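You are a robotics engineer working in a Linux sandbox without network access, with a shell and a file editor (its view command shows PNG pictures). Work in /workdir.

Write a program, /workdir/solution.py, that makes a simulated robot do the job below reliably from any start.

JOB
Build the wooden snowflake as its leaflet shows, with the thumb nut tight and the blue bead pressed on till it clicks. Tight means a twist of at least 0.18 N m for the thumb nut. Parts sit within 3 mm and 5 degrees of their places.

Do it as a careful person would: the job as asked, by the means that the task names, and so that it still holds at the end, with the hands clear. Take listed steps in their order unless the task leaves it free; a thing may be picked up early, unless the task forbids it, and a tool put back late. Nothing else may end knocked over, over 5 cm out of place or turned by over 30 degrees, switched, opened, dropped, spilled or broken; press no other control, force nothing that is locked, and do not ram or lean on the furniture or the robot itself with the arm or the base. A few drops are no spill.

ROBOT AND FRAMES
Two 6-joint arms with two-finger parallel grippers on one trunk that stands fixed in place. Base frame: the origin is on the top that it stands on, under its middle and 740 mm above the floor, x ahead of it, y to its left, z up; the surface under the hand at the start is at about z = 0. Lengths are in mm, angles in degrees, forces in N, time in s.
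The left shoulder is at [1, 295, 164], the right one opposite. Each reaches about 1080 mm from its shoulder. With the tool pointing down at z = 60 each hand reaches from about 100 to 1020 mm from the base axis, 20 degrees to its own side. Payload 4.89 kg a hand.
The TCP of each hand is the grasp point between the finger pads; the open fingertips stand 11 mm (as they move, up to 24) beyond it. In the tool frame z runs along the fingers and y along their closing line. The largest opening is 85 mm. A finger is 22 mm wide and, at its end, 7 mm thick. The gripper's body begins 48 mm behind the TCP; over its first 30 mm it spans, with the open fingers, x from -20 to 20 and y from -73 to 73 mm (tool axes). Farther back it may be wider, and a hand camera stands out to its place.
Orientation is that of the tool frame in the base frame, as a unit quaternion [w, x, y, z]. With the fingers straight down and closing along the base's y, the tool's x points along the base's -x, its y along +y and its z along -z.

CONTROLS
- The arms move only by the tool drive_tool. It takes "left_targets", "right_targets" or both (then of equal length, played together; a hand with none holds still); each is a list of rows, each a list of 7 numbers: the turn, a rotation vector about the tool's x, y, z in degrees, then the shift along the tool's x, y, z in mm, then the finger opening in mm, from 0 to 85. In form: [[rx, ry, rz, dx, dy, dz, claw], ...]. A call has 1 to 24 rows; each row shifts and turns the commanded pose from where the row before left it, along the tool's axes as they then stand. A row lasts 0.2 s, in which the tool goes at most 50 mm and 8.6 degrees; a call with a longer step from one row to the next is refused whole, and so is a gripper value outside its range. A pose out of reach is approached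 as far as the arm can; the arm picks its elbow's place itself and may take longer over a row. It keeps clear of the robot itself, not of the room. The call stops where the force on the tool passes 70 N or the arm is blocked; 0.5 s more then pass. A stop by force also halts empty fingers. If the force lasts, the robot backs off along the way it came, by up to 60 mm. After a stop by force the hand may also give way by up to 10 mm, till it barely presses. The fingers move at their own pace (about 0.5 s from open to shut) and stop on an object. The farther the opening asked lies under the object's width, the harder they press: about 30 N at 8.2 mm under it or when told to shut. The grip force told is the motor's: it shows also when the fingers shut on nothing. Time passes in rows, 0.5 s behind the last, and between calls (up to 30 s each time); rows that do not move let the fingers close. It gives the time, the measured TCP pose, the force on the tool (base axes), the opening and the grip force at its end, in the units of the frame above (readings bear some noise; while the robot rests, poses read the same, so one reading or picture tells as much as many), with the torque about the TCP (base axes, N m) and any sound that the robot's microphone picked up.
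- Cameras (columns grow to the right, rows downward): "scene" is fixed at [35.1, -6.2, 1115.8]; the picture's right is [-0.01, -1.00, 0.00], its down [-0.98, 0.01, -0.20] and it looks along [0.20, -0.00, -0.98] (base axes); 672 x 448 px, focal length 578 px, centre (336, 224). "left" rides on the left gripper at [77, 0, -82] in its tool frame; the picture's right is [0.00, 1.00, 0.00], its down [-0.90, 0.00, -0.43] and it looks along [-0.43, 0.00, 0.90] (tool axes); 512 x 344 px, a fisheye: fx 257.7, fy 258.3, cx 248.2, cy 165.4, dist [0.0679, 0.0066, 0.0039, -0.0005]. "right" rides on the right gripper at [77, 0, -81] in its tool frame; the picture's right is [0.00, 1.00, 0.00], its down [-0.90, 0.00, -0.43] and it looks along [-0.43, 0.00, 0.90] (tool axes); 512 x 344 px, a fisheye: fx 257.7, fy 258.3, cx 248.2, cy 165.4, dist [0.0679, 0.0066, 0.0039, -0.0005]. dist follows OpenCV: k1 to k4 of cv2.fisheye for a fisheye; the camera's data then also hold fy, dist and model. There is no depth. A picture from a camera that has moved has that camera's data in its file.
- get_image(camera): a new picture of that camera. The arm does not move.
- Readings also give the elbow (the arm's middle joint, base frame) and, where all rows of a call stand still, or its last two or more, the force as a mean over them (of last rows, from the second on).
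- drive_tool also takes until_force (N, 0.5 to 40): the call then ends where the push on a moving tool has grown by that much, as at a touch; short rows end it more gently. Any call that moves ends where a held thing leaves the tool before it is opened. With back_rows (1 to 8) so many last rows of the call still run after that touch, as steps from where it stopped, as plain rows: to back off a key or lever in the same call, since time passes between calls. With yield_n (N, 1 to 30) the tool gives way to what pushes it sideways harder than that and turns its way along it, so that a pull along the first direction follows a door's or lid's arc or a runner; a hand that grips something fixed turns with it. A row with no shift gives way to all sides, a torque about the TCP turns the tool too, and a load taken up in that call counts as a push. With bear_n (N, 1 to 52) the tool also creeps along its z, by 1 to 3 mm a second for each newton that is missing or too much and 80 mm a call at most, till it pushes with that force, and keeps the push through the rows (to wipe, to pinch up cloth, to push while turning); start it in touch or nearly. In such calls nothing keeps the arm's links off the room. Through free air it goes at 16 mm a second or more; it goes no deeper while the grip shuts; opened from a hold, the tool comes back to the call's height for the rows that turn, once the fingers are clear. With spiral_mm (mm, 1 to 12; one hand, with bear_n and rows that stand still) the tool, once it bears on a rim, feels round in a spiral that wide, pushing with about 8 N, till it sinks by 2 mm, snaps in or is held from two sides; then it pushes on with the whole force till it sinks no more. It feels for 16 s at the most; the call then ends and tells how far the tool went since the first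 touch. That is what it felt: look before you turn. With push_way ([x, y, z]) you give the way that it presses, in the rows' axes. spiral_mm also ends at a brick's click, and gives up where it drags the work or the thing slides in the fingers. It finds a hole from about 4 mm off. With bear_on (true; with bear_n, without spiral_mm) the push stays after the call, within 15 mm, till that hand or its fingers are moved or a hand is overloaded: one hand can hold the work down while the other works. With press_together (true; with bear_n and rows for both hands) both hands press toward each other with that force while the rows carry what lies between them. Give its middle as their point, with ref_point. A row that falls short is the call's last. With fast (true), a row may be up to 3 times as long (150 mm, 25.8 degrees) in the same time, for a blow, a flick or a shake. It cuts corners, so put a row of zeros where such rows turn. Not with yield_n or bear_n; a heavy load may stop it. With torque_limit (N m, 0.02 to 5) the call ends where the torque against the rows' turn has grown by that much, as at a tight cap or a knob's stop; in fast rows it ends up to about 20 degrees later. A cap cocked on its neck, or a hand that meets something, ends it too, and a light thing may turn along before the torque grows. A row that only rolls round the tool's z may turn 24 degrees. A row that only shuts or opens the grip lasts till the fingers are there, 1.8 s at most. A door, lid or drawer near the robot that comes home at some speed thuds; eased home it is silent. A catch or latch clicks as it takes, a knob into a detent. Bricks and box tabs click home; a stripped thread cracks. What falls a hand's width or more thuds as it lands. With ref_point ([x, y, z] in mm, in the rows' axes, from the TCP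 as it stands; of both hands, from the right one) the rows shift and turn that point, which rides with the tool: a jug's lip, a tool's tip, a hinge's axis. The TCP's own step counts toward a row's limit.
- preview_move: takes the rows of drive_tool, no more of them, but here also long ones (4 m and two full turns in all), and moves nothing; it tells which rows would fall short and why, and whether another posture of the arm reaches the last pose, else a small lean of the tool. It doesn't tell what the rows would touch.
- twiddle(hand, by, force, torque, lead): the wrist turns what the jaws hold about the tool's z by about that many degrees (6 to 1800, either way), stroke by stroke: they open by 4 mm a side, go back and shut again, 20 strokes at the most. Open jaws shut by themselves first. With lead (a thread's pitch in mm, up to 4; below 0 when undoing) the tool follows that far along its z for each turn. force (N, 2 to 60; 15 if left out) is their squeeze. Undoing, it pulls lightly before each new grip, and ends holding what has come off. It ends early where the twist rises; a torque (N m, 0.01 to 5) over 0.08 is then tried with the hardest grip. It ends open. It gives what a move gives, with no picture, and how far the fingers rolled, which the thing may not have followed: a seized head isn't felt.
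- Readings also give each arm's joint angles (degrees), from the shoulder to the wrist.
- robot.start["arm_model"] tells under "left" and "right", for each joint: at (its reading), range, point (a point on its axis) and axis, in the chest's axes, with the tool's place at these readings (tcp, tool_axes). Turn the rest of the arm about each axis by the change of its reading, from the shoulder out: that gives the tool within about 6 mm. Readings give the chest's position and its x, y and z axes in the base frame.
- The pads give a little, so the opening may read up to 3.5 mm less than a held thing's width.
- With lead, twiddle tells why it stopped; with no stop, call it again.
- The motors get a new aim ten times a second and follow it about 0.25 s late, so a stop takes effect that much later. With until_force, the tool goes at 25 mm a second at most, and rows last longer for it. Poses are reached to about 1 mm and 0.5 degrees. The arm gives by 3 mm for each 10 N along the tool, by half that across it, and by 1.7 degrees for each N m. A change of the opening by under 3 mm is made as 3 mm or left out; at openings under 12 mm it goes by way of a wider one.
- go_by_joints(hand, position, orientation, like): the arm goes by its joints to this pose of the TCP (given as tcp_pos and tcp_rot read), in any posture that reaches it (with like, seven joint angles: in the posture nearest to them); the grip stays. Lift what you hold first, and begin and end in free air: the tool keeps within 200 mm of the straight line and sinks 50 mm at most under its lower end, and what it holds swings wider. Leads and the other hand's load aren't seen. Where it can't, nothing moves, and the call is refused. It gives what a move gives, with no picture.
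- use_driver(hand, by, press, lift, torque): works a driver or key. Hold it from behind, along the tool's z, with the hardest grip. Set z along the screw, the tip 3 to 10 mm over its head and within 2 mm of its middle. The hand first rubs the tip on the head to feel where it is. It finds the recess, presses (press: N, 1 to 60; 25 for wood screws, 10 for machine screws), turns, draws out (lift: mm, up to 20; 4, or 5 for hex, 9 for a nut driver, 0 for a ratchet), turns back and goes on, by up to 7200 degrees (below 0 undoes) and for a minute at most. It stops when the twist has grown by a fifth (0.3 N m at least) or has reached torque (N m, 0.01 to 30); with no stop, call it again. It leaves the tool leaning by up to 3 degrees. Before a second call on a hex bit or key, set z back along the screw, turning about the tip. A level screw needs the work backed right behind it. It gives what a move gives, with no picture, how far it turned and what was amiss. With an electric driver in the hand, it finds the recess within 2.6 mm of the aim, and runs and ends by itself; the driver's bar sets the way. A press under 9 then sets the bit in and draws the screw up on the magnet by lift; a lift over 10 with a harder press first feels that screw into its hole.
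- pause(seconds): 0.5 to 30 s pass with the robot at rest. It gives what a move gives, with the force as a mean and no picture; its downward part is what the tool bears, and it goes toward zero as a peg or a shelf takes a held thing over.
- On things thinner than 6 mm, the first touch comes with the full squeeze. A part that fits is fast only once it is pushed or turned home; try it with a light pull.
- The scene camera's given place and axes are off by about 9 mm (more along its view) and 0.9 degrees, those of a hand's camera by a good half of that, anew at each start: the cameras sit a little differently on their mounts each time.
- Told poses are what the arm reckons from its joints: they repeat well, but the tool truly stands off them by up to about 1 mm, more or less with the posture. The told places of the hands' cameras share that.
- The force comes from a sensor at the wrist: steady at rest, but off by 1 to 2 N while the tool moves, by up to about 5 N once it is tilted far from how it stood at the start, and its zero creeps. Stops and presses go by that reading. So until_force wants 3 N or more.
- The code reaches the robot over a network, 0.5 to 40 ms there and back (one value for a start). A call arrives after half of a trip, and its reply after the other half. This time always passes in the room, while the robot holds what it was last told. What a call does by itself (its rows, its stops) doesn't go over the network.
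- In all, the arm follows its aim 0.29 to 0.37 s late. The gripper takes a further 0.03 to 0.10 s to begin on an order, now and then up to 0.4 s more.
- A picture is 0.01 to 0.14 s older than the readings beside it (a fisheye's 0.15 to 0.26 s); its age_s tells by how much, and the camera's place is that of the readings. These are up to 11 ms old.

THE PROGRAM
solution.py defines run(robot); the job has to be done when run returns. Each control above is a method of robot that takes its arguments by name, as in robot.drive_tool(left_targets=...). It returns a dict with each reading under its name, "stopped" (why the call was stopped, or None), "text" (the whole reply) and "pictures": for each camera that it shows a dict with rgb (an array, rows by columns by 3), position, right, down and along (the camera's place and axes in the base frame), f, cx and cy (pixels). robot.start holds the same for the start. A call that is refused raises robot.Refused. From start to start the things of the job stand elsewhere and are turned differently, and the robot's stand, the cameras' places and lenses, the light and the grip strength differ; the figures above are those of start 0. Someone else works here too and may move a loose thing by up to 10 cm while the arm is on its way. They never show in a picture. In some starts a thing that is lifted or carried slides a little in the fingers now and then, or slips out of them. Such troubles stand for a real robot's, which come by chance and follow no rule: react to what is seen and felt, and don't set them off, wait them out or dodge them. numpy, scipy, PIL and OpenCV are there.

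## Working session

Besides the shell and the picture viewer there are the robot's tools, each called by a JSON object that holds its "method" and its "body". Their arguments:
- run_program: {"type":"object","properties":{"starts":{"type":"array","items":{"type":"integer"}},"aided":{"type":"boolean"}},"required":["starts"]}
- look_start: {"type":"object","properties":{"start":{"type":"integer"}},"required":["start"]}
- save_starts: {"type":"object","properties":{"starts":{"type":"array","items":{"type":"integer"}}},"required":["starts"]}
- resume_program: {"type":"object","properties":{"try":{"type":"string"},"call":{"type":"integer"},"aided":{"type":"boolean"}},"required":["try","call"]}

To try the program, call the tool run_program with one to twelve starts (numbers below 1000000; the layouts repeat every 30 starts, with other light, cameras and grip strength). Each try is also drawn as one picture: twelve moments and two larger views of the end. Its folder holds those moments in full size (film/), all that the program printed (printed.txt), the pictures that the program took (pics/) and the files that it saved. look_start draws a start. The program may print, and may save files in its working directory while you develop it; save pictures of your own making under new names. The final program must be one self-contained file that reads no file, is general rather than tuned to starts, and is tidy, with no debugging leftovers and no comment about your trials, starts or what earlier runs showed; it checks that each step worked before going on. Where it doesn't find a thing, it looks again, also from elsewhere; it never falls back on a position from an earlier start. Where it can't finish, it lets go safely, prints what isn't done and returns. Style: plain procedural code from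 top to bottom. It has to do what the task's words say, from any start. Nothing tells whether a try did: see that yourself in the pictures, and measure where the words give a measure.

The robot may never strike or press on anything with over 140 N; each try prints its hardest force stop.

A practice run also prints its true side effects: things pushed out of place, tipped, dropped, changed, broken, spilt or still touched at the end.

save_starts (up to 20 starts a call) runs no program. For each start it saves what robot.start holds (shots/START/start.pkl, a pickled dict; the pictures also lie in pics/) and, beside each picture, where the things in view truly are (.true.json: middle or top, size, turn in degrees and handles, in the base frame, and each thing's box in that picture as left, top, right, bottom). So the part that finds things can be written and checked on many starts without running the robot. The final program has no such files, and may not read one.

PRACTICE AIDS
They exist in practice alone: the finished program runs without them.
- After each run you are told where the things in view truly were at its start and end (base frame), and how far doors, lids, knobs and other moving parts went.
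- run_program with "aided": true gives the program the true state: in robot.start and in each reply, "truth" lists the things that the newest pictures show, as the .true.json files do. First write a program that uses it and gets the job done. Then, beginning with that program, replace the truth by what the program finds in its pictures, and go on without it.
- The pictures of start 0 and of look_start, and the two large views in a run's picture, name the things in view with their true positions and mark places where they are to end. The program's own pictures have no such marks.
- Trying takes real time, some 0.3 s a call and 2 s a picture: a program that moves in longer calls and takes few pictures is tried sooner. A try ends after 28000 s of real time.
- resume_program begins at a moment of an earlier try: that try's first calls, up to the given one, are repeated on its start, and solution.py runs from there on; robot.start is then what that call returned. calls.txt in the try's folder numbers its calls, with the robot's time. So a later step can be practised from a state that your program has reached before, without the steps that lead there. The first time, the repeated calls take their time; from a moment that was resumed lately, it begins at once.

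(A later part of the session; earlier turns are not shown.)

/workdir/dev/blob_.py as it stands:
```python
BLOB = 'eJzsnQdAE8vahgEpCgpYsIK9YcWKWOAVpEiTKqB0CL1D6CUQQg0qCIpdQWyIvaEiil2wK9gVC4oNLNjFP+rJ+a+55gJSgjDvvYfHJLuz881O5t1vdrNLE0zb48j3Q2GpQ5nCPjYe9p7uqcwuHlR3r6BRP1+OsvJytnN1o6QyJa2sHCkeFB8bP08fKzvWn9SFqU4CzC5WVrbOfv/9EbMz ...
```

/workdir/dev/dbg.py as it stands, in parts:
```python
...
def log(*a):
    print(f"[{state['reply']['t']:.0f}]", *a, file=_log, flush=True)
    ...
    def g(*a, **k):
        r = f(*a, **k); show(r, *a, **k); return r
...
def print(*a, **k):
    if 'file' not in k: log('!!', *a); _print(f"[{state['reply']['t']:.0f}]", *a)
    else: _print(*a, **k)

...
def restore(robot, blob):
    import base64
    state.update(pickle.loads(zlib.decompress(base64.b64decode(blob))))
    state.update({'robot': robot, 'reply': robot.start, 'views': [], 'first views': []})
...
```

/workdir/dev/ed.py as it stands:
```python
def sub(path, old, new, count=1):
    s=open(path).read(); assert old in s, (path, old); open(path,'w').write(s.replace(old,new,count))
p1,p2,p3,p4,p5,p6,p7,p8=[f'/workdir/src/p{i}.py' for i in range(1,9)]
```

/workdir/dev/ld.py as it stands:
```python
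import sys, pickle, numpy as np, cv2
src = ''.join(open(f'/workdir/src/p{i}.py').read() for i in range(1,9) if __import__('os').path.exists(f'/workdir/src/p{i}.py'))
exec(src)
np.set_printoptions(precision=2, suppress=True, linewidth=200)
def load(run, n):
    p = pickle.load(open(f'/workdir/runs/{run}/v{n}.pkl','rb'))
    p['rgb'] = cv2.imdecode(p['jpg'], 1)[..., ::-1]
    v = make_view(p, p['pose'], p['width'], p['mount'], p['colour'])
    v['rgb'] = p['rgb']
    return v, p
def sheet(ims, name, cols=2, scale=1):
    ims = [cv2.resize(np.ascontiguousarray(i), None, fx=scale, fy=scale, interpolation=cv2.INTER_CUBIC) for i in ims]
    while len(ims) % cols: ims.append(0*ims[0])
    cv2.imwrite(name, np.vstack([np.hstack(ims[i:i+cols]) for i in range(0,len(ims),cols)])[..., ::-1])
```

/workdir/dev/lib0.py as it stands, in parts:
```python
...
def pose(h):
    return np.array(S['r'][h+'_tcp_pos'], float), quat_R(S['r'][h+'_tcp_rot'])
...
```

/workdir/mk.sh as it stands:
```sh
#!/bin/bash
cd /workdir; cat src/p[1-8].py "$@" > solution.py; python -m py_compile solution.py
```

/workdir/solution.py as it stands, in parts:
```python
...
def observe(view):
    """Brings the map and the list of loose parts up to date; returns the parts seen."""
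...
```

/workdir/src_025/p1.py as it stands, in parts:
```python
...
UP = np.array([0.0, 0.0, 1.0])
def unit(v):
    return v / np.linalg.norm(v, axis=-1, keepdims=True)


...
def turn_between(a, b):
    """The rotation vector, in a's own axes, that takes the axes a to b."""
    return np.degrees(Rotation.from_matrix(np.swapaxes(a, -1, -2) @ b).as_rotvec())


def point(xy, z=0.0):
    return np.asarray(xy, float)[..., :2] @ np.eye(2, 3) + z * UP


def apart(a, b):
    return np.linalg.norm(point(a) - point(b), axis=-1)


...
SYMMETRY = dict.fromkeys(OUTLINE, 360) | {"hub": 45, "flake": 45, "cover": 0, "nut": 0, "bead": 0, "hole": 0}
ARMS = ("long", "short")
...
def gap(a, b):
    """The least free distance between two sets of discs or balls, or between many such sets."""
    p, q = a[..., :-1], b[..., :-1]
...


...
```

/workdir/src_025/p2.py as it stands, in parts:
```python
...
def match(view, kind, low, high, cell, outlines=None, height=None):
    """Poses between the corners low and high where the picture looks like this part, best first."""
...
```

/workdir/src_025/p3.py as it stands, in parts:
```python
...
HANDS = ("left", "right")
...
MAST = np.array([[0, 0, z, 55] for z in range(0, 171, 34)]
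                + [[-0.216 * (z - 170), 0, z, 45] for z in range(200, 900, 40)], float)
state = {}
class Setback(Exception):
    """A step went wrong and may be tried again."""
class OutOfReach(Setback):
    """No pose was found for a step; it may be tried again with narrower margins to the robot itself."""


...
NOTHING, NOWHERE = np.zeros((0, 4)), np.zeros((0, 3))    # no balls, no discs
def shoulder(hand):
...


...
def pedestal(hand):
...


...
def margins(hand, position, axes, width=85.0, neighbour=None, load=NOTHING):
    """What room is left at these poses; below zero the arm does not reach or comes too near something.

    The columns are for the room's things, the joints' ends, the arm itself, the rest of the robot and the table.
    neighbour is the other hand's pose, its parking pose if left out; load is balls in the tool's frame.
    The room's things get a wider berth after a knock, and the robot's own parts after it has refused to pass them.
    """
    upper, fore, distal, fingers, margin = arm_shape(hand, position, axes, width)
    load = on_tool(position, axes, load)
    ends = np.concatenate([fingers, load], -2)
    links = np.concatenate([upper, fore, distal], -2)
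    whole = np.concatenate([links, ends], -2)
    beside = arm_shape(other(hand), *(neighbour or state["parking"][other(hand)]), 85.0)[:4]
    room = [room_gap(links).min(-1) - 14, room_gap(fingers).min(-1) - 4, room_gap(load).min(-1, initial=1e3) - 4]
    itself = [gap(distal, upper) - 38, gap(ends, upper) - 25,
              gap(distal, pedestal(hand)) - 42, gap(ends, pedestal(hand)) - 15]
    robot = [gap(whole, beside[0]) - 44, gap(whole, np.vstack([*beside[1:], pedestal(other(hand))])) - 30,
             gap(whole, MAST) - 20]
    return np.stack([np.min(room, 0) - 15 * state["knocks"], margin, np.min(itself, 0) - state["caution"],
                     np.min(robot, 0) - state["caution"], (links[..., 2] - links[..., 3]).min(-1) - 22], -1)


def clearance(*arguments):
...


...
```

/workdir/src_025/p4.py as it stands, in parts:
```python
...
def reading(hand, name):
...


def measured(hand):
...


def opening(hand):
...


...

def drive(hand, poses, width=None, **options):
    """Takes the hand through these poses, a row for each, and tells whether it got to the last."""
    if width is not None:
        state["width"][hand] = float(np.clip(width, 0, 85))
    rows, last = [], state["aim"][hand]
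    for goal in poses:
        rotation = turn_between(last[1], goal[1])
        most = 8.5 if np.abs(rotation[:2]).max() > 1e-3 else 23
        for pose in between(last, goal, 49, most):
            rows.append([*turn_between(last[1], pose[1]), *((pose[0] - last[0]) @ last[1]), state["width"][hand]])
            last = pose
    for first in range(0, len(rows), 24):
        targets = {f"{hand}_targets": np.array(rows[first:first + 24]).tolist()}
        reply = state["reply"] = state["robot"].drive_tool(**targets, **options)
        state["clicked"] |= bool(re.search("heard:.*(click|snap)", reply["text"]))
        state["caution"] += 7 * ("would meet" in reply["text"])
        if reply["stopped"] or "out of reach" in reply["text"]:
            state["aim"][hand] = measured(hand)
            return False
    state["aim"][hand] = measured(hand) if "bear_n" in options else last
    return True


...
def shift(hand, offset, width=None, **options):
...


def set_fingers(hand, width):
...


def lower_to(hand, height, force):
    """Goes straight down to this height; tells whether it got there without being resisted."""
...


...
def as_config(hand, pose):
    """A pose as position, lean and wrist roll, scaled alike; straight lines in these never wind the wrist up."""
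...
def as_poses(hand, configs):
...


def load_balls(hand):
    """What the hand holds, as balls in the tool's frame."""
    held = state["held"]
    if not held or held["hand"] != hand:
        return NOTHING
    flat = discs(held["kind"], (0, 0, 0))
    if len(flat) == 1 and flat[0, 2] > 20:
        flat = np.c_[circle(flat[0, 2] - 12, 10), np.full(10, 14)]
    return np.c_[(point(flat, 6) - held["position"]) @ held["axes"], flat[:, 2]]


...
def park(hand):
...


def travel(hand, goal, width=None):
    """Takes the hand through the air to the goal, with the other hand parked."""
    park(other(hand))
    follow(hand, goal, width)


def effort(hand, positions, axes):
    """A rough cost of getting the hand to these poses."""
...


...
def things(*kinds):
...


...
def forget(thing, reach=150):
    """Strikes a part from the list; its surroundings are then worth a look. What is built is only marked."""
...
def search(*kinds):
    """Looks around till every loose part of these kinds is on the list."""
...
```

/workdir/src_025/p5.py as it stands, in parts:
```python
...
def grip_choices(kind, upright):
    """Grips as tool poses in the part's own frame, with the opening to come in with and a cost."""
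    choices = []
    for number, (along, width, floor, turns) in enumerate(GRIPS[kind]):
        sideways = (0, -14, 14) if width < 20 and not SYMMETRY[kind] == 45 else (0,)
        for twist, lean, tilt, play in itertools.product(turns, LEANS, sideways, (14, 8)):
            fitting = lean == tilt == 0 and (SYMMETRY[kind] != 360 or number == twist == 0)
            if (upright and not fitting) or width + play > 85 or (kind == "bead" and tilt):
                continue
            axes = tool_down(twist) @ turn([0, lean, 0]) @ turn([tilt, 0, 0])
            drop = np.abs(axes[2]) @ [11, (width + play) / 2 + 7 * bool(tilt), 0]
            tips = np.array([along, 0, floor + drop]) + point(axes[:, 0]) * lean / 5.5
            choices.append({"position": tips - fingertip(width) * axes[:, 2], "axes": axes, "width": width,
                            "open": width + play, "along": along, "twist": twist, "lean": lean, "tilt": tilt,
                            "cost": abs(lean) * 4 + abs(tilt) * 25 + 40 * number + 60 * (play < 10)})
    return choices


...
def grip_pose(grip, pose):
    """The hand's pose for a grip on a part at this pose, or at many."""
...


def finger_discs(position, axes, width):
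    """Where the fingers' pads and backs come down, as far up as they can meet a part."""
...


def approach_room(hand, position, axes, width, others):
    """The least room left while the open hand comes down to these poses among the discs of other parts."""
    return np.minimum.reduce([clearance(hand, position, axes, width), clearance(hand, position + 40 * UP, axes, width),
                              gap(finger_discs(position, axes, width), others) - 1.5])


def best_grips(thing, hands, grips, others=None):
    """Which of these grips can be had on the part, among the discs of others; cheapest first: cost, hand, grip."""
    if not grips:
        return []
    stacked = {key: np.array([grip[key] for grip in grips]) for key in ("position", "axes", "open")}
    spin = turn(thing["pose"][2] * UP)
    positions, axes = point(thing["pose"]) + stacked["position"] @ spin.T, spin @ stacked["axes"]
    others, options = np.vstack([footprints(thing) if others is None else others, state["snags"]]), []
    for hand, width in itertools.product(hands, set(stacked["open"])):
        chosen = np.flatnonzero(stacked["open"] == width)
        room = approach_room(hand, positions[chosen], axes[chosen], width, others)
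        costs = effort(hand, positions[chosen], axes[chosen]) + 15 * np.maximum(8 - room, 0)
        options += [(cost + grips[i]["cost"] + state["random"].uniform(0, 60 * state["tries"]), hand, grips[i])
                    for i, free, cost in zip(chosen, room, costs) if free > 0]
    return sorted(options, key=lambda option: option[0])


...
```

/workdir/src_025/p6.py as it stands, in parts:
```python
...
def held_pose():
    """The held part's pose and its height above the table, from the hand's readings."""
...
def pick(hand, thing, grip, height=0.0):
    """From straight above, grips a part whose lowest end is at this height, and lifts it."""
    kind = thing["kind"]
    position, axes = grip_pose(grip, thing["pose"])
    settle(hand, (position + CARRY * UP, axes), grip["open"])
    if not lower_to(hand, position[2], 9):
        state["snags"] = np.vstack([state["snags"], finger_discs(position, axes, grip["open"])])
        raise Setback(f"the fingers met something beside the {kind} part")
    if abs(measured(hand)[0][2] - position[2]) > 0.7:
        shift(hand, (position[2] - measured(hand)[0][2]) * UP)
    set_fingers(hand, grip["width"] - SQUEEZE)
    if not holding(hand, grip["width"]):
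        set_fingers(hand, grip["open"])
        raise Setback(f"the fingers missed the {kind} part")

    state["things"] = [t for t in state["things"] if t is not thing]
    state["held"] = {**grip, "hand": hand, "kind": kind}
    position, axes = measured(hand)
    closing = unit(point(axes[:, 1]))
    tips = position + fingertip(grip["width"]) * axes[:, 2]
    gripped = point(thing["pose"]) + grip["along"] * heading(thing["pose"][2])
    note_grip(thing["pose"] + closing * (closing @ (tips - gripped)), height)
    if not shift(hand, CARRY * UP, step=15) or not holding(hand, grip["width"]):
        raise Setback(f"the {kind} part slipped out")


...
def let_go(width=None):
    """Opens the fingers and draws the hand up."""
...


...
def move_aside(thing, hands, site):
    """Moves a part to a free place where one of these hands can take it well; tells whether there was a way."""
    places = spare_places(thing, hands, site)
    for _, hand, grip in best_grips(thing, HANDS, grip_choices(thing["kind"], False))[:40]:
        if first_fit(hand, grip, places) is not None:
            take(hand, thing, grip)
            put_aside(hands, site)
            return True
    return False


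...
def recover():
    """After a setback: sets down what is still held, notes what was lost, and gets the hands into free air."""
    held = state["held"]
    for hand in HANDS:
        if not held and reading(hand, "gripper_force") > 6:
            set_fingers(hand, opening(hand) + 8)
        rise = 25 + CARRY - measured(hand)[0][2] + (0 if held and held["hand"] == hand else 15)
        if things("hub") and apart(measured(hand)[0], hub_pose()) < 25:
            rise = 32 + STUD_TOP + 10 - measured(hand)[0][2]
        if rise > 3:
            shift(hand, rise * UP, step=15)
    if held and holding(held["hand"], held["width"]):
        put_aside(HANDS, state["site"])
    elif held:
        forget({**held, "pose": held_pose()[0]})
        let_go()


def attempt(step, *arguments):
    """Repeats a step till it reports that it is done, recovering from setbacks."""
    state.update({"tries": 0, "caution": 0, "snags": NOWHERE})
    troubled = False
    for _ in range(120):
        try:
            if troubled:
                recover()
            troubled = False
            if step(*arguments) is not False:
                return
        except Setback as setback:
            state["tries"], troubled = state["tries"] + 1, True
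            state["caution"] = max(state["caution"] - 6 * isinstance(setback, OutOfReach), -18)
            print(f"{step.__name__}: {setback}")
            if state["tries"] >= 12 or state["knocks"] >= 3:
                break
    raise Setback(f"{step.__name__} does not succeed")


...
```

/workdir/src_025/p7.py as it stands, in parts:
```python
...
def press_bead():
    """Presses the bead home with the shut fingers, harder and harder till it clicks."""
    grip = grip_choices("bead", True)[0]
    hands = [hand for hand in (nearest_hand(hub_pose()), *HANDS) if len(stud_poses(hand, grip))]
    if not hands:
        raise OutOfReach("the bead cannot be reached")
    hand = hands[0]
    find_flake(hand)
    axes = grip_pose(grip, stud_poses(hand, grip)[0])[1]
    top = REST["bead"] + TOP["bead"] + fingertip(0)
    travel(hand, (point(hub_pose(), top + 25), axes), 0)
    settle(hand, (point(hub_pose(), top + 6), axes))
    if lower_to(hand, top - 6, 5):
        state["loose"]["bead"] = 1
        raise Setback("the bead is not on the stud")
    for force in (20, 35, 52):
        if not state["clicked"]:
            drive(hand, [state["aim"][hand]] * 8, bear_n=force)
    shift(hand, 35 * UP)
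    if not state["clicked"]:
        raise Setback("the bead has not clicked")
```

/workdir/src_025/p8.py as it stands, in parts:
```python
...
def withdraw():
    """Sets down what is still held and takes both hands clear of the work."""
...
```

View /workdir/pics/a.png

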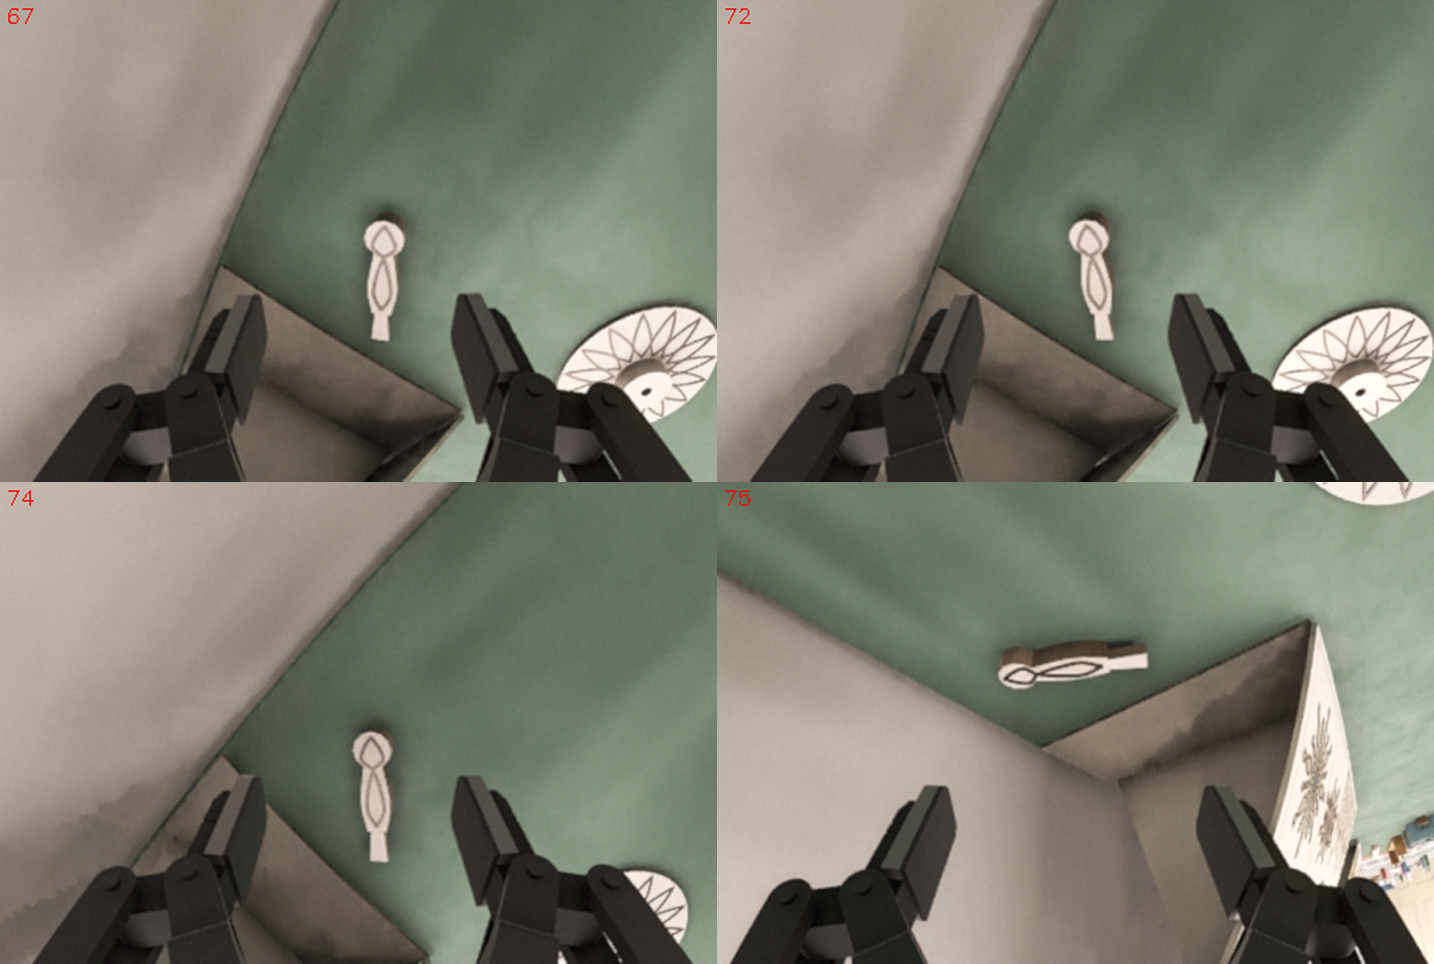

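```bash
cd /workdir && grep -h "took" runs/019_*/log.txt runs/02[0-5]_*/log.txt | awk '{for(i=1;i<=NF;i++) if($i=="cost" && $(i+1)>=60) print}' | sed 's/^\[[0-9]*\] took //; s/  */ /g' | sort -k2,2 -s | cut -c1-110 | head -70; grep -c "missed" runs/019_*/log.txt runs/02[0-5]_*/log.txt | grep -v ":0"
```

```text
left bead [ 168.35 -384.6 0. ] cost 120 w 17.7 32.8 [ 7.1 2.39 28.3 ]
right bead [ 233.91 -492.19 0. ] cost 60 w 18.0 28.0 [ 3.68 -1.32 27.8 ]
right bead [ 705.79 -235.78 0. ] cost 200 w 18.0 30.2 [-10.39 -8.56 25.2 ]
left cover [ 388.91 -477.78 -0. ] cost 60 w 34.1 28.3 [-0.79 4.15 31.4 ]
right cover [ 274.16 -403.02 0. ] cost 60 w 33.8 35.1 [ 2.37 1.91 31.1 ]
left long [631.35 351.04 162.33] cost 80 w 10.9 37.8 [-44.12 -0.03 25.3 ]
left long [175.81 321.26 165.19] cost 168 w 35.5 37.2 [-15.68 -0.04 26.7 ]
left long [132.33 4.34 107.91] cost 80 w 10.8 36.9 [-43.97 0.14 25.6 ]
left long [ 75.16 263.18 120.47] cost 120 w 35.7 42.2 [-13.26 0.01 26.5 ]
left long [223.48 456.01 2.38] cost 100 w 24.9 36.3 [49.1 -0.11 27.9 ]
left long [121.21 27.36 100.07] cost 100 w 24.9 43.2 [49.96 0.33 27.7 ]
left long [200.71 373.65 352.05] cost 160 w 24.7 26.7 [53.8 0.18 27.5 ]
left long [212.83 307.06 178.97] cost 120 w 35.6 24.7 [-13. 0.02 27.8 ]
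left long [230.98 405.83 13.22] cost 100 w 24.8 27.0 [49.84 -0.1 27.5 ]
left long [218.77 237.69 201.26] cost 60 w 35.5 26.4 [-10.14 0.06 27.5 ]
left long [264.8 353.31 6.3 ] cost 60 w 35.6 23.6 [-1.94 0.1 26.5 ]
left long [199.58 455.23 197.7 ] cost 120 w 35.6 22.6 [-13.33 -0.1 27.2 ]
left long [538.4 301.39 178.92] cost 200 w 10.9 29.2 [-37.08 0.06 27.5 ]
right long [209.39 277.43 348.56] cost 160 w 24.9 24.0 [53.48 -0.18 28. ]
left long [ 93.48 -227.32 218.8 ] cost 200 w 10.9 35.9 [-51.8 0.05 28.1 ]
right long [ 218.29 -440.55 294.33] cost 208 w 24.7 29.7 [56.68 0.11 26.9 ]
right long [131.25 3.97 108.42] cost 80 w 10.8 37.0 [-44. 0.2 25.5]
right long [114.33 41.72 140.91] cost 60 w 35.6 35.8 [-9.3 0. 26.7]
left long [381.75 39.06 297.66] cost 60 w 35.6 29.7 [-6.46 -0.06 24.5 ]
left long [108.66 206.9 317.5 ] cost 100 w 24.8 30.6 [50.27 0.18 27.6 ]
right long [357.98 40.04 236.11] cost 120 w 24.8 29.9 [ 38.9 -18.34 26.2 ]
right long [186.36 237.87 351. ] cost 160 w 24.8 30.3 [53.41 -0.13 28. ]
left long [ 99.85 269.97 146.51] cost 200 w 10.9 29.9 [-51.92 0.21 28.6 ]
left long [297.04 383.23 169.93] cost 60 w 35.6 24.0 [-9.08 0.06 26.5 ]
right long [517.36 446.76 211.65] cost 100 w 24.8 24.5 [49.73 -0.29 27.3 ]
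right long [107.15 2.72 91.71] cost 160 w 24.8 23.8 [53.11 -0. 27.5 ]
left long [213.8 434.67 190.13] cost 120 w 35.7 34.3 [-12.78 0.06 27.2 ]
left long [218.25 293.63 203.53] cost 168 w 35.7 28.0 [-16.18 -0.02 26.7 ]
right long [243.34 428.75 162.97] cost 120 w 35.7 34.7 [-13.25 -0.04 26.7 ]
right long [161.39 244.33 342.44] cost 240 w 25.0 29.6 [ 45.22 -21.32 28.4 ]
right long [557.27 79.12 17.28] cost 80 w 10.9 36.0 [-43.87 -0.23 26.5 ]
left long [208.61 367.14 181.55] cost 168 w 35.7 31.2 [-16.16 0.11 26.2 ]
right long [614.9 363.18 184.29] cost 100 w 24.8 33.8 [49.35 0.28 27.7 ]
left long [102.51 209.34 81.21] cost 60 w 35.5 29.2 [-8.99 0.05 26.5 ]
right long [209. 312.3 175.7] cost 200 w 10.8 37.1 [-52.24 0.03 28.3 ]
left long [233.07 438.85 355.73] cost 100 w 24.8 26.4 [49.54 -0.28 27.3 ]
left long [273.93 505.78 10.98] cost 550 w 9.6 30.5 [-35.78 0.22 31.4 ]
left long [179.64 244.64 187.29] cost 140 w 11.2 30.9 [-47.67 -0.03 27.6 ]
left long [186.3 345.07 165.63] cost 168 w 35.6 31.0 [-15.99 -0.07 26.2 ]
right long [ 93.86 -227.15 218.59] cost 120 w 35.6 35.8 [-12.93 0.07 27.3 ]
right long [ 216.58 -441.42 293.96] cost 200 w 24.7 30.2 [55.67 0.13 27.3 ]
right long [ 88.48 -148. 289.15] cost 100 w 24.8 30.2 [42.09 -0.11 27.1 ]
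right long [186.5 238.07 350.9 ] cost 240 w 24.8 29.8 [53.4 -2.94 27.7 ]
left long [208.07 367.59 181.54] cost 160 w 35.7 31.0 [-15.55 0.07 26.7 ]
right long [260.35 172.44 180.81] cost 60 w 35.7 31.8 [-5.69 0.05 24.8 ]
right long [614.69 363.11 184.24] cost 100 w 24.8 33.6 [50.16 -0.01 27.9 ]
left long [202.86 300.58 153.45] cost 60 w 35.6 38.7 [-9.5 0. 26.4]
left long [248.17 449.07 356.78] cost 240 w 24.8 32.7 [53.59 -3.19 27.6 ]
left long [108.01 246.54 47.13] cost 120 w 35.5 37.2 [-12.16 -0.01 27.8 ]
right long [275.35 424.71 342.21] cost 100 w 24.8 32.8 [49.77 -0.14 27.6 ]
left long [150.98 264.6 164.22] cost 320 w 24.3 32.9 [36. 5.21 25.4 ]
right long [281.86 194.41 183.18] cost 60 w 35.7 33.5 [-9.46 0.07 27. ]
left long [200.14 398.84 153.01] cost 120 w 35.7 27.6 [-13.14 0.03 26.5 ]
right long [449.68 457.24 200.3 ] cost 180 w 24.5 27.2 [49.9 1.32 28. ]
left long [207.61 435.49 7.52] cost 120 w 35.5 26.5 [ 1.63 -0.03 27.7 ]
left long [217.84 236.62 201.59] cost 60 w 35.5 25.7 [-9.4 -0.09 26.4 ]
left long [229.38 405.32 13.24] cost 590 w 9.5 31.6 [-34.23 -5.19 29.9 ]
left long [200.19 454.95 197.66] cost 490 w 10.9 29.1 [-47.68 5.74 31.3 ]
left long [208.22 277.43 348.79] cost 100 w 24.9 23.4 [49.84 -0.14 28.1 ]
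left long [265.03 352.98 6.29] cost 100 w 24.9 24.5 [49.69 -0.05 27.2 ]
left long [117.94 275.66 29.67] cost 240 w 10.8 37.2 [-54.12 -0.08 27.2 ]
left long [398.94 356.24 13.9 ] cost 240 w 24.8 30.6 [53.55 -3.1 27.9 ]
right nut [ 78.27 -181.98 -0. ] cost 120 w 28.1 26.9 [ 7.29 2.52 28.8 ]
right nut [ 438.88 -467.33 0. ] cost 60 w 28.0 31.4 [-0.57 3.84 28.3 ]
right nut [ 688.56 -387.68 0. ] cost 120 w 27.6 30.1 [-7.01 -2.49 28.9 ]
runs/019_start8/log.txt:1
runs/021_start12/log.txt:1
runs/021_start14/log.txt:1
runs/021_start18/log.txt:1
runs/021_start19/log.txt:1
runs/024_start15/log.txt:1
runs/025_start13/log.txt:1
runs/025_start18/log.txt:4
runs/025_start21/log.txt:1
```

```bash
cd /workdir && cat > dev/slips2.py <<'E'
import re,glob,sys,collections
tot=collections.Counter(); sl=collections.Counter()
for f in sorted(sum([glob.glob(f'/workdir/runs/{p}_*/log.txt') for p in sys.argv[1:]],[])):
    L=open(f).read().split('\n'); n=0; out=[]; kind=None; t0=0
    for i,l in enumerate(L):
        m=re.match(r'\[(\d+)\] took (\w+) (\w+)',l)
        if m: n+=1; kind=m[3]; tot[kind]+=1; t0=int(m[1])
        m=re.match(r'\[(\d+)\] !! \w+: the (\w+) (part )?(slipped out|has shifted)',l)
        if m:
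            k=m[2] if m[3] or m[2] in('cover','nut','bead') else kind
            out.append(f"{k}{'~' if 'shift' in m[4] else ''}+{0 if m[3] else int(m[1])-t0}"); sl[k,m[4]]+=1
    print(f.split('/')[-2],n,*out)
print(tot,sl)
E
python dev/slips2.py 019 020 021 025
```

```text
019_start10 3
019_start11 28 nut~+3
019_start12 13
019_start4 30 hub+0 short+0
019_start6 29
019_start7 25
019_start8 23
019_start9 7
020_start0 0
020_start1 0
020_start2 0
020_start3 0
020_start4 0
020_start5 0
020_start6 0
020_start7 0
020_start8 0
020_start9 0
021_start10 62 short~+3
021_start12 30 long+0 short~+9
021_start13 18
021_start14 26 short+0
021_start15 30
021_start16 31
021_start17 29
021_start18 22 short~+6
021_start19 30 short+0 short~+9
021_start20 29 long+0 long+0 short+0
025_start10 31 long+2 long+3 cover~+8
025_start13 30
025_start18 29 long+2 cover+0
025_start21 30 short+2 short~+8
025_start22 28
025_start23 31
025_start24 29
025_start25 32
025_start26 31 long+0 long+10 long+2 long+0 short~+5 short+0
025_start7 30 bead~+6
025_start8 23 long+3
025_start9 30 long+2 long+2
Counter({'long': 368, 'short': 351, 'cover': 28, 'bead': 28, 'nut': 26, 'hub': 18}) Counter({('long', 'slipped out'): 13, ('short', 'slipped out'): 6, ('short', 'has shifted'): 6, ('nut', 'has shifted'): 1, ('hub', 'slipped out'): 1, ('cover', 'has shifted'): 1, ('cover', 'slipped out'): 1, ('bead', 'has shifted'): 1})
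```

```bash
cd /workdir && cat > /tmp/e.py <<'E'
exec(open('/workdir/dev/ed.py').read())
# bead press
sub(p7,'''    """Presses the bead home with the shut fingers, harder and harder till it clicks."""''','''    """Presses the bead straight home with the shut fingers, harder step by step, till it clicks."""''')
sub(p7,'''    for force in (20, 35, 52):
        if not state["clicked"]:
            drive(hand, [state["aim"][hand]] * 8, bear_n=force)
    shift(hand, 35 * UP)
''','''    idle = reading(hand, "ft_force")
    for _ in range(12):
        force = reading(hand, "ft_force") - idle
        if state["clicked"] or force[2] > 52 or not shift(hand, 0.1 * point(force) - 2.5 * UP):
            break
    shift(hand, (top + 25 - state["aim"][hand][0][2]) * UP)
''')
sub(p4,'''    state["aim"][hand] = measured(hand) if "bear_n" in options else last
''','''    state["aim"][hand] = last
''')
# rows helper + preview
sub(p4,'''def drive(hand, poses, width=None, **options):
''','''def row(start, end, width):
    return np.r_[turn_between(start[1], end[1]), (end[0] - start[0]) @ start[1], width].tolist()


def drive(hand, poses, width=None, **options):
''')
sub(p4,'''            rows.append([*turn_between(last[1], pose[1]), *((pose[0] - last[0]) @ last[1]), state["width"][hand]])
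''','''            rows.append(row(last, pose, state["width"][hand]))
''')
sub(p4,'''        targets = {f"{hand}_targets": np.array(rows[first:first + 24]).tolist()}
        reply = state["reply"] = state["robot"].drive_tool(**targets, **options)
''','''        reply = state["reply"] = state["robot"].drive_tool(**{f"{hand}_targets": rows[first:first + 24]}, **options)
''')
sub(p4,'''def load_balls(hand):''','''def allowed(hand, position, axes, width):
    """Asks the robot whether it would bring the hand down to this pose."""
    ends = [as_config(hand, pose) for pose in (state["aim"][hand], (position + 40 * UP, axes))]
    poses = [state["aim"][hand], *zip(*as_poses(hand, np.linspace(*ends, 8)[1:])), (position, axes)]
    rows = [row(a, b, width) for a, b in zip(poses, poses[1:])]
    return not re.search(r"short: row [\\d, ]*[78]", state["robot"].preview_move(**{f"{hand}_targets": rows})["text"])


def load_balls(hand):''')
sub(p4,'''def travel(hand, goal, width=None):''','''def back_off(hand):
    """Draws a hand that is close to a shoulder or the mast a little way out."""
    position, axes = state["aim"][hand]
    post = min((shoulder("left"), shoulder("right"), MAST[0]), key=lambda post: apart(post, position))
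    offset = 35 * unit(point(position) - point(post))
    if apart(post, position) < 300 and margins(hand, position + offset, axes, opening(hand))[0] > -5:
        shift(hand, offset)


def travel(hand, goal, width=None):''')
sub(p3,'gap(ends, pedestal(hand)) - 15]','gap(ends, pedestal(hand)) - 25]')
sub(p3,'''    """No pose was found for a step; it may be tried again with narrower margins to the robot itself."""''','''    """No grip was found for a step; it may be tried again with narrower margins."""''')
# leeway
sub(p5,'''    return np.minimum.reduce([clearance(hand, position, axes, width), clearance(hand, position + 40 * UP, axes, width),
                              gap(finger_discs(position, axes, width), others) - 1.5])
''','''    room = np.minimum(*(margins(hand, position + rise * UP, axes, width) for rise in (0, 40)))
    room = (room + state["leeway"] * np.array([0.25, 1, 1, 1, 0.3])).min(-1)
    return np.minimum(room, gap(finger_discs(position, axes, width), others) - 1.5)
''')
sub(p5,'''        costs = effort(hand, positions[chosen], axes[chosen]) + 15 * np.maximum(8 - room, 0)
''','''        costs = effort(hand, positions[chosen], axes[chosen]) + 15 * np.maximum(8 + state["leeway"] - room, 0)
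''')
sub(p5,'''    return sorted(options, key=lambda option: option[0])
''','''    options = sorted(options, key=lambda option: option[0])[:40]
    return [(cost, hand, grip) for cost, hand, grip in options
            if not state["leeway"] or allowed(hand, *grip_pose(grip, thing["pose"]), grip["open"])]
''')
sub(p5,'if width < 20 and not SYMMETRY[kind] == 45 else (0,)','if kind in ARMS and width < 17 else (0,)')
sub(p5,' or width + play > 85 or (kind == "bead" and tilt):',' or width + play > 85:')
sub(p6,'grip_choices(thing["kind"], False))[:40]:','grip_choices(thing["kind"], False)):')
sub(p6,'''    if not lower_to(hand, position[2], 9):
        state["snags"] = np.vstack([state["snags"], finger_discs(position, axes, grip["open"])])
''','''    snags = np.vstack([state["snags"], finger_discs(position, axes, grip["open"])])
    if not lower_to(hand, position[2], 9):
        state["snags"] = snags
''')
sub(p6,'''        set_fingers(hand, grip["open"])
        raise Setback(f"the fingers missed''','''        set_fingers(hand, grip["open"])
        state["snags"] = snags
        raise Setback(f"the fingers missed''')
sub(p6,'''            shift(hand, rise * UP, step=15)
    if held and''','''            shift(hand, rise * UP, step=15)
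        if state["caution"]:
            back_off(hand)
    if held and''')
sub(p6,'''        forget({**held, "pose": held_pose()[0]})
        let_go()
''','''        forget({**held, "pose": held_pose()[0]})
        let_go()
    for hand in HANDS if state["leeway"] else ():
        park(hand)
''')
sub(p6,'''    state.update({"tries": 0, "caution": 0, "snags": NOWHERE})''','''    state.update({"tries": 0, "caution": 0, "leeway": 0, "snags": NOWHERE})''')
sub(p6,'''            state["caution"] = max(state["caution"] - 6 * isinstance(setback, OutOfReach), -18)
''','''            if isinstance(setback, OutOfReach):
                state.update({"leeway": min(state["leeway"] + 8, 32), "snags": NOWHERE})
''')
sub(p8,'"caution": 0, ','"caution": 0, "leeway": 0, ')
E
python /tmp/e.py && grep -n "caution" src/*.py | cut -c1-170; ./mk.sh dev/dbg.py dev/blob_.py
cat > dev/r_cont.py <<'E'

def run(robot):
    restore(robot, BLOB); state["leeway"] = 0
    attempt(fit_arm, "short")
    withdraw()
E
./mk.sh dev/dbg.py dev/blob_.py dev/r_cont.py
```

```text
src/p3.py:172:    return np.stack([np.min(room, 0) - 15 * state["knocks"], margin, np.min(itself, 0) - state["caution"],
src/p3.py:173:                     np.min(robot, 0) - state["caution"], (links[..., 2] - links[..., 3]).min(-1) - 22], -1)
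src/p4.py:47:        state["caution"] += 7 * ("would meet" in reply["text"])
src/p6.py:137:        if state["caution"]:
src/p6.py:150:    state.update({"tries": 0, "caution": 0, "leeway": 0, "snags": NOWHERE})
src/p8.py:6:                  "tries": 0, "knocks": 0, "caution": 0, "leeway": 0, "snags": NOWHERE, "lost": {}, "looks": 0, "rolled": 0 * UP,
```

{"method": "resume_program", "body": {"try": "025_start8", "call": 457}}

```text
start 8: the program crashed; ended at 671 s after 9 calls; force stops 0; side effects: none; picture: runs/031_start8/film.png
truly, at the start (base frame, mm): snowflake hub middle [236.0, -54.0, 25.0], turned 93.0 degrees; long snowflake arm middle [316.0, 158.0, 6.0], turned 136.0 degrees; short snowflake arm middle [340.0, -308.0, 6.0], turned 104.0 degrees; long snowflake arm middle [210.0, 277.0, 6.0], turned -11.0 degrees; short snowflake arm middle [430.0, -243.0, 6.0], turned 69.0 degrees; long snowflake arm middle [265.0, 353.0, 6.0], turned 6.0 degrees; short snowflake arm middle [557.0, -476.0, 6.0], turned -97.0 degrees; long snowflake arm middle [201.0, 455.0, 6.0], turned -162.0 degrees; short snowflake arm middle [270.0, -180.0, 6.0], turned -43.0 degrees; long snowflake arm middle [539.0, 301.0, 6.0], turned 179.0 degrees; short snowflake arm middle [191.0, -446.0, 6.0], turned 128.0 degrees; long snowflake arm middle [454.0, 181.0, 6.0], turned -177.0 degrees; short snowflake arm middle [492.0, -142.0, 6.0], turned 94.0 degrees; long snowflake arm middle [434.0, 356.0, 6.0], turned 1.0 degrees; short snowflake arm middle [470.0, -430.0, 6.0], turned 103.0 degrees; long snowflake arm middle [589.0, 400.0, 6.0], turned 142.0 degrees
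truly, at the end (base frame, mm): snowflake hub middle [250.0, -25.0, 25.0], turned 92.0 degrees; long snowflake arm middle [245.0, 69.0, 6.0], turned 94.0 degrees; short snowflake arm middle [328.0, -53.0, 6.0], turned -20.0 degrees; long snowflake arm middle [344.0, -20.0, 6.0], turned 3.0 degrees; short snowflake arm middle [278.0, 52.0, 6.0], turned 71.0 degrees; long snowflake arm middle [320.0, -89.0, 6.0], turned -42.0 degrees; short snowflake arm middle [222.0, -102.0, 6.0], turned -109.0 degrees; long snowflake arm middle [255.0, -118.0, 6.0], turned -87.0 degrees; short snowflake arm middle [324.0, 10.0, 6.0], turned 25.0 degrees; long snowflake arm middle [157.0, -30.0, 6.0], turned -176.0 degrees; short snowflake arm middle [191.0, -446.0, 6.0], turned 128.0 degrees; long snowflake arm middle [181.0, 38.0, 6.0], turned 138.0 degrees; short snowflake arm middle [215.0, 48.0, 6.0], turned 116.0 degrees; long snowflake arm middle [187.0, -94.0, 6.0], turned -132.0 degrees; short snowflake arm middle [177.0, -60.0, 6.0], turned -153.0 degrees; long snowflake arm middle [313.0, 44.0, 6.0], turned 47.0 degrees
[657] fit_arm: no short arm can be reached
[667] fit_arm: the hand was stopped short
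[671] fit_arm: no short arm can be reached
[671] fit_arm: no short arm can be reached
[671] fit_arm: no short arm can be reached
[671] fit_arm: no short arm can be reached
[671] fit_arm: no short arm can be reached
[671] fit_arm: no short arm can be reached
[671] fit_arm: no short arm can be reached
[671] fit_arm: no short arm can be reached
[671] fit_arm: no short arm can be reached
[671] fit_arm: no short arm can be reached
Traceback (most recent call last):
  File "solution.py", line 2063, in run
    attempt(fit_arm, "short")
    ~~~~~~~^^^^^^^^^^^^^^^^^^
  File "solution.py", line 1979, in g
    r = f(*a, **k); show(r, *a, **k); return r
  File "solution.py", line 1413, in attempt
    raise Setback(f"{step.__name__} does not succeed")
<run_path>.Setback: fit_arm does not succeed
```

```bash
cd /workdir && cut -c1-260 runs/031_start8/log.txt | head -12; awk '$1>455' runs/031_start8/calls.txt | head -30
```

```text
[657] !! fit_arm: no short arm can be reached
[666] obs 1 right [ 206. -437.  249.] seen s list bchns
[667]   drive right [ 196.4 -442.4   82.3] [-2.2  1.4 -0.2] ["right hand out of reach, approached as far as the arm can: row 2 (row 2: the arm would meet the robot's body; short by 6.0 mm and 0.0 degrees)"]
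[667] !! fit_arm: the hand was stopped short
[671] !! fit_arm: no short arm can be reached
[671] !! fit_arm: no short arm can be reached
[671] !! fit_arm: no short arm can be reached
[671] !! fit_arm: no short arm can be reached
[671] !! fit_arm: no short arm can be reached
[671] !! fit_arm: no short arm can be reached
[671] !! fit_arm: no short arm can be reached
[671] !! fit_arm: no short arm can be reached
456 656.2 s drive_tool
457 657.2 s drive_tool
458 661.2 s drive_tool
459 661.4 s preview_move
460 661.4 s preview_move
461 664.7 s drive_tool
462 665.7 s pause
463 665.7 s get_image
464 667.3 s drive_tool
465 668.1 s drive_tool
466 671.2 s drive_tool
```

```bash
cd /workdir && cat > dev/t30.py <<'E'
exec(open('/workdir/dev/ld.py').read())
import zlib,glob
def st(run,t):
    f=min(glob.glob(f'/workdir/runs/{run}/s*.pkz'),key=lambda f:abs(float(f.split('/')[-1][1:-4])-t)); state.update(pickle.loads(zlib.decompress(open(f,'rb').read())))
if __name__=='__main__':
  st('025_start8',657); allowed=lambda *a: True
  t=things('short')[0]
  for lee,c in ((8,0),(16,0),(16,7),(32,7)):
    state.update(leeway=lee,caution=c)
    print(lee,c,[(h[0],g['along'],g['twist'],g['lean'],g['tilt'],g['open']) for _,h,g in best_grips(t,HANDS,grip_choices('short',False))][:12])
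E
python dev/t30.py; cat runs/031_start8/calls.txt | tail -3; cut -c1-200 runs/031_start8/log.txt | tail -3
```

```text
8 0 [('r', 0, 270, 40, 0, 82.7), ('r', 0, 270, 50, 0, 82.7)]
16 0 [('r', 0, 270, 40, 0, 82.7), ('r', 0, 270, 50, 0, 82.7), ('l', 0, 270, 40, 0, 82.7), ('l', 0, 90, -30, 0, 82.7), ('l', 0, 270, 30, 0, 82.7), ('l', 0, 270, 50, 0, 82.7), ('l', -28, 0, 0, -14, 23), ('l', 0, 0, -15, -14, 29.6), ('l', -28, 0, 0, -14, 17), ('l', 0, 0, -15, -14, 23.6)]
16 7 [('r', 0, 270, 40, 0, 82.7), ('r', 0, 270, 50, 0, 82.7)]
32 7 [('r', -28, 0, -15, 0, 23), ('r', -28, 0, -15, 0, 17), ('r', 0, 270, 40, 0, 82.7), ('r', 0, 270, 50, 0, 82.7), ('r', 30, 25, -30, 0, 33.5), ('r', 30, 25, -30, 0, 27.5), ('l', 0, 270, 40, 0, 82.7), ('l', 0, 90, -30, 0, 82.7), ('l', 0, 270, 30, 0, 82.7), ('r', 0, 0, -15, -14, 29.6), ('l', 0, 270, 50, 0, 82.7), ('r', 0, 180, 30, 14, 29.6)]
464 667.3 s drive_tool
465 668.1 s drive_tool
466 671.2 s drive_tool
[671] !! fit_arm: no short arm can be reached
[671] !! fit_arm: no short arm can be reached
[671] !! fit_arm: no short arm can be reached
```

```bash
cd /workdir && cat > dev/t36.py <<'E'
__name__='x'; exec(open('/workdir/dev/t30.py').read())
st('025_start8',657); allowed=lambda *a: True
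r0=state['room']
v,p=load('031_start8',1); v['hand']='right'; observe(v); r=state['room']
print(r0['right'],r['right'],r0['back'],r['back'],r['leaflets'],(r0['clutter']==0).sum(),(r['clutter']==0).sum())
t=things('short')[0]; print(t)
state['aim']={h:state['parking'][h] for h in HANDS}
for lee,c in ((16,7),(32,7)):
    state.update(leeway=lee,caution=c)
    print(lee,c,[(h[0],g['along'],g['twist'],g['lean'],g['tilt'],g['open']) for _,h,g in best_grips(t,HANDS,grip_choices('short',False))][:12])
E
python dev/t36.py; grep -n "def allowed" -A8 solution.py; sed -n '/^def best_grips/,/^def served/p' solution.py
```

```text
-587.5 -587.5 742.5 742.5 [(np.float64(507.5), np.float64(-1302.5), np.float64(-582.5)), (np.float64(550.5), np.float64(-197.5), np.float64(227.5)), (np.float64(546.5), np.float64(522.5), np.float64(1097.5))] 3476 3476
{'kind': 'short', 'pose': array([ 192.41, -444.81,  128.59]), 'distance': np.float64(249.79158613795042)}
16 7 [('r', 0, 270, 40, 0, 82.7), ('r', 0, 270, 50, 0, 82.7), ('l', 0, 270, 40, 0, 82.7), ('l', 0, 270, 50, 0, 82.7), ('r', -28, 0, -15, -14, 23), ('r', -28, 0, -15, -14, 17)]
32 7 [('r', 0, 270, 40, 0, 82.7), ('r', 0, 270, 50, 0, 82.7), ('r', -28, 0, -15, 0, 23), ('r', -28, 0, -15, 0, 17), ('r', 0, 270, 30, 0, 82.7), ('l', 0, 270, 40, 0, 82.7), ('r', 0, 0, -15, -14, 29.6), ('l', 0, 90, -30, 0, 82.7), ('l', 0, 270, 30, 0, 82.7), ('l', 0, 270, 50, 0, 82.7), ('r', -28, 0, -15, -14, 23), ('r', 0, 90, -30, 0, 82.7)]
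786:def allowed(hand, position, axes, width):
787-    """Asks the robot whether it would bring the hand down to this pose."""
788-    ends = [as_config(hand, pose) for pose in (state["aim"][hand], (position + 40 * UP, axes))]
789-    poses = [state["aim"][hand], *zip(*as_poses(hand, np.linspace(*ends, 8)[1:])), (position, axes)]
790-    rows = [row(a, b, width) for a, b in zip(poses, poses[1:])]
791-    return not re.search(r"short: row [\d, ]*[78]", state["robot"].preview_move(**{f"{hand}_targets": rows})["text"])
792-
793-
794-def load_balls(hand):
def best_grips(thing, hands, grips, others=None):
    """Which of these grips can be had on the part, among the discs of others; cheapest first: cost, hand, grip."""
    if not grips:
        return []
    stacked = {key: np.array([grip[key] for grip in grips]) for key in ("position", "axes", "open")}
    spin = turn(thing["pose"][2] * UP)
    positions, axes = point(thing["pose"]) + stacked["position"] @ spin.T, spin @ stacked["axes"]
    others, options = np.vstack([footprints(thing) if others is None else others, state["snags"]]), []
    for hand, width in itertools.product(hands, set(stacked["open"])):
        chosen = np.flatnonzero(stacked["open"] == width)
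        room = approach_room(hand, positions[chosen], axes[chosen], width, others)
        costs = effort(hand, positions[chosen], axes[chosen]) + 15 * np.maximum(8 + state["leeway"] - room, 0)
        options += [(cost + grips[i]["cost"] + state["random"].uniform(0, 60 * state["tries"]), hand, grips[i])
                    for i, free, cost in zip(chosen, room, costs) if free > 0]
    options = sorted(options, key=lambda option: option[0])[:40]
    return [(cost, hand, grip) for cost, hand, grip in options
            if not state["leeway"] or allowed(hand, *grip_pose(grip, thing["pose"]), grip["open"])]


def served(hand, hubs):
```

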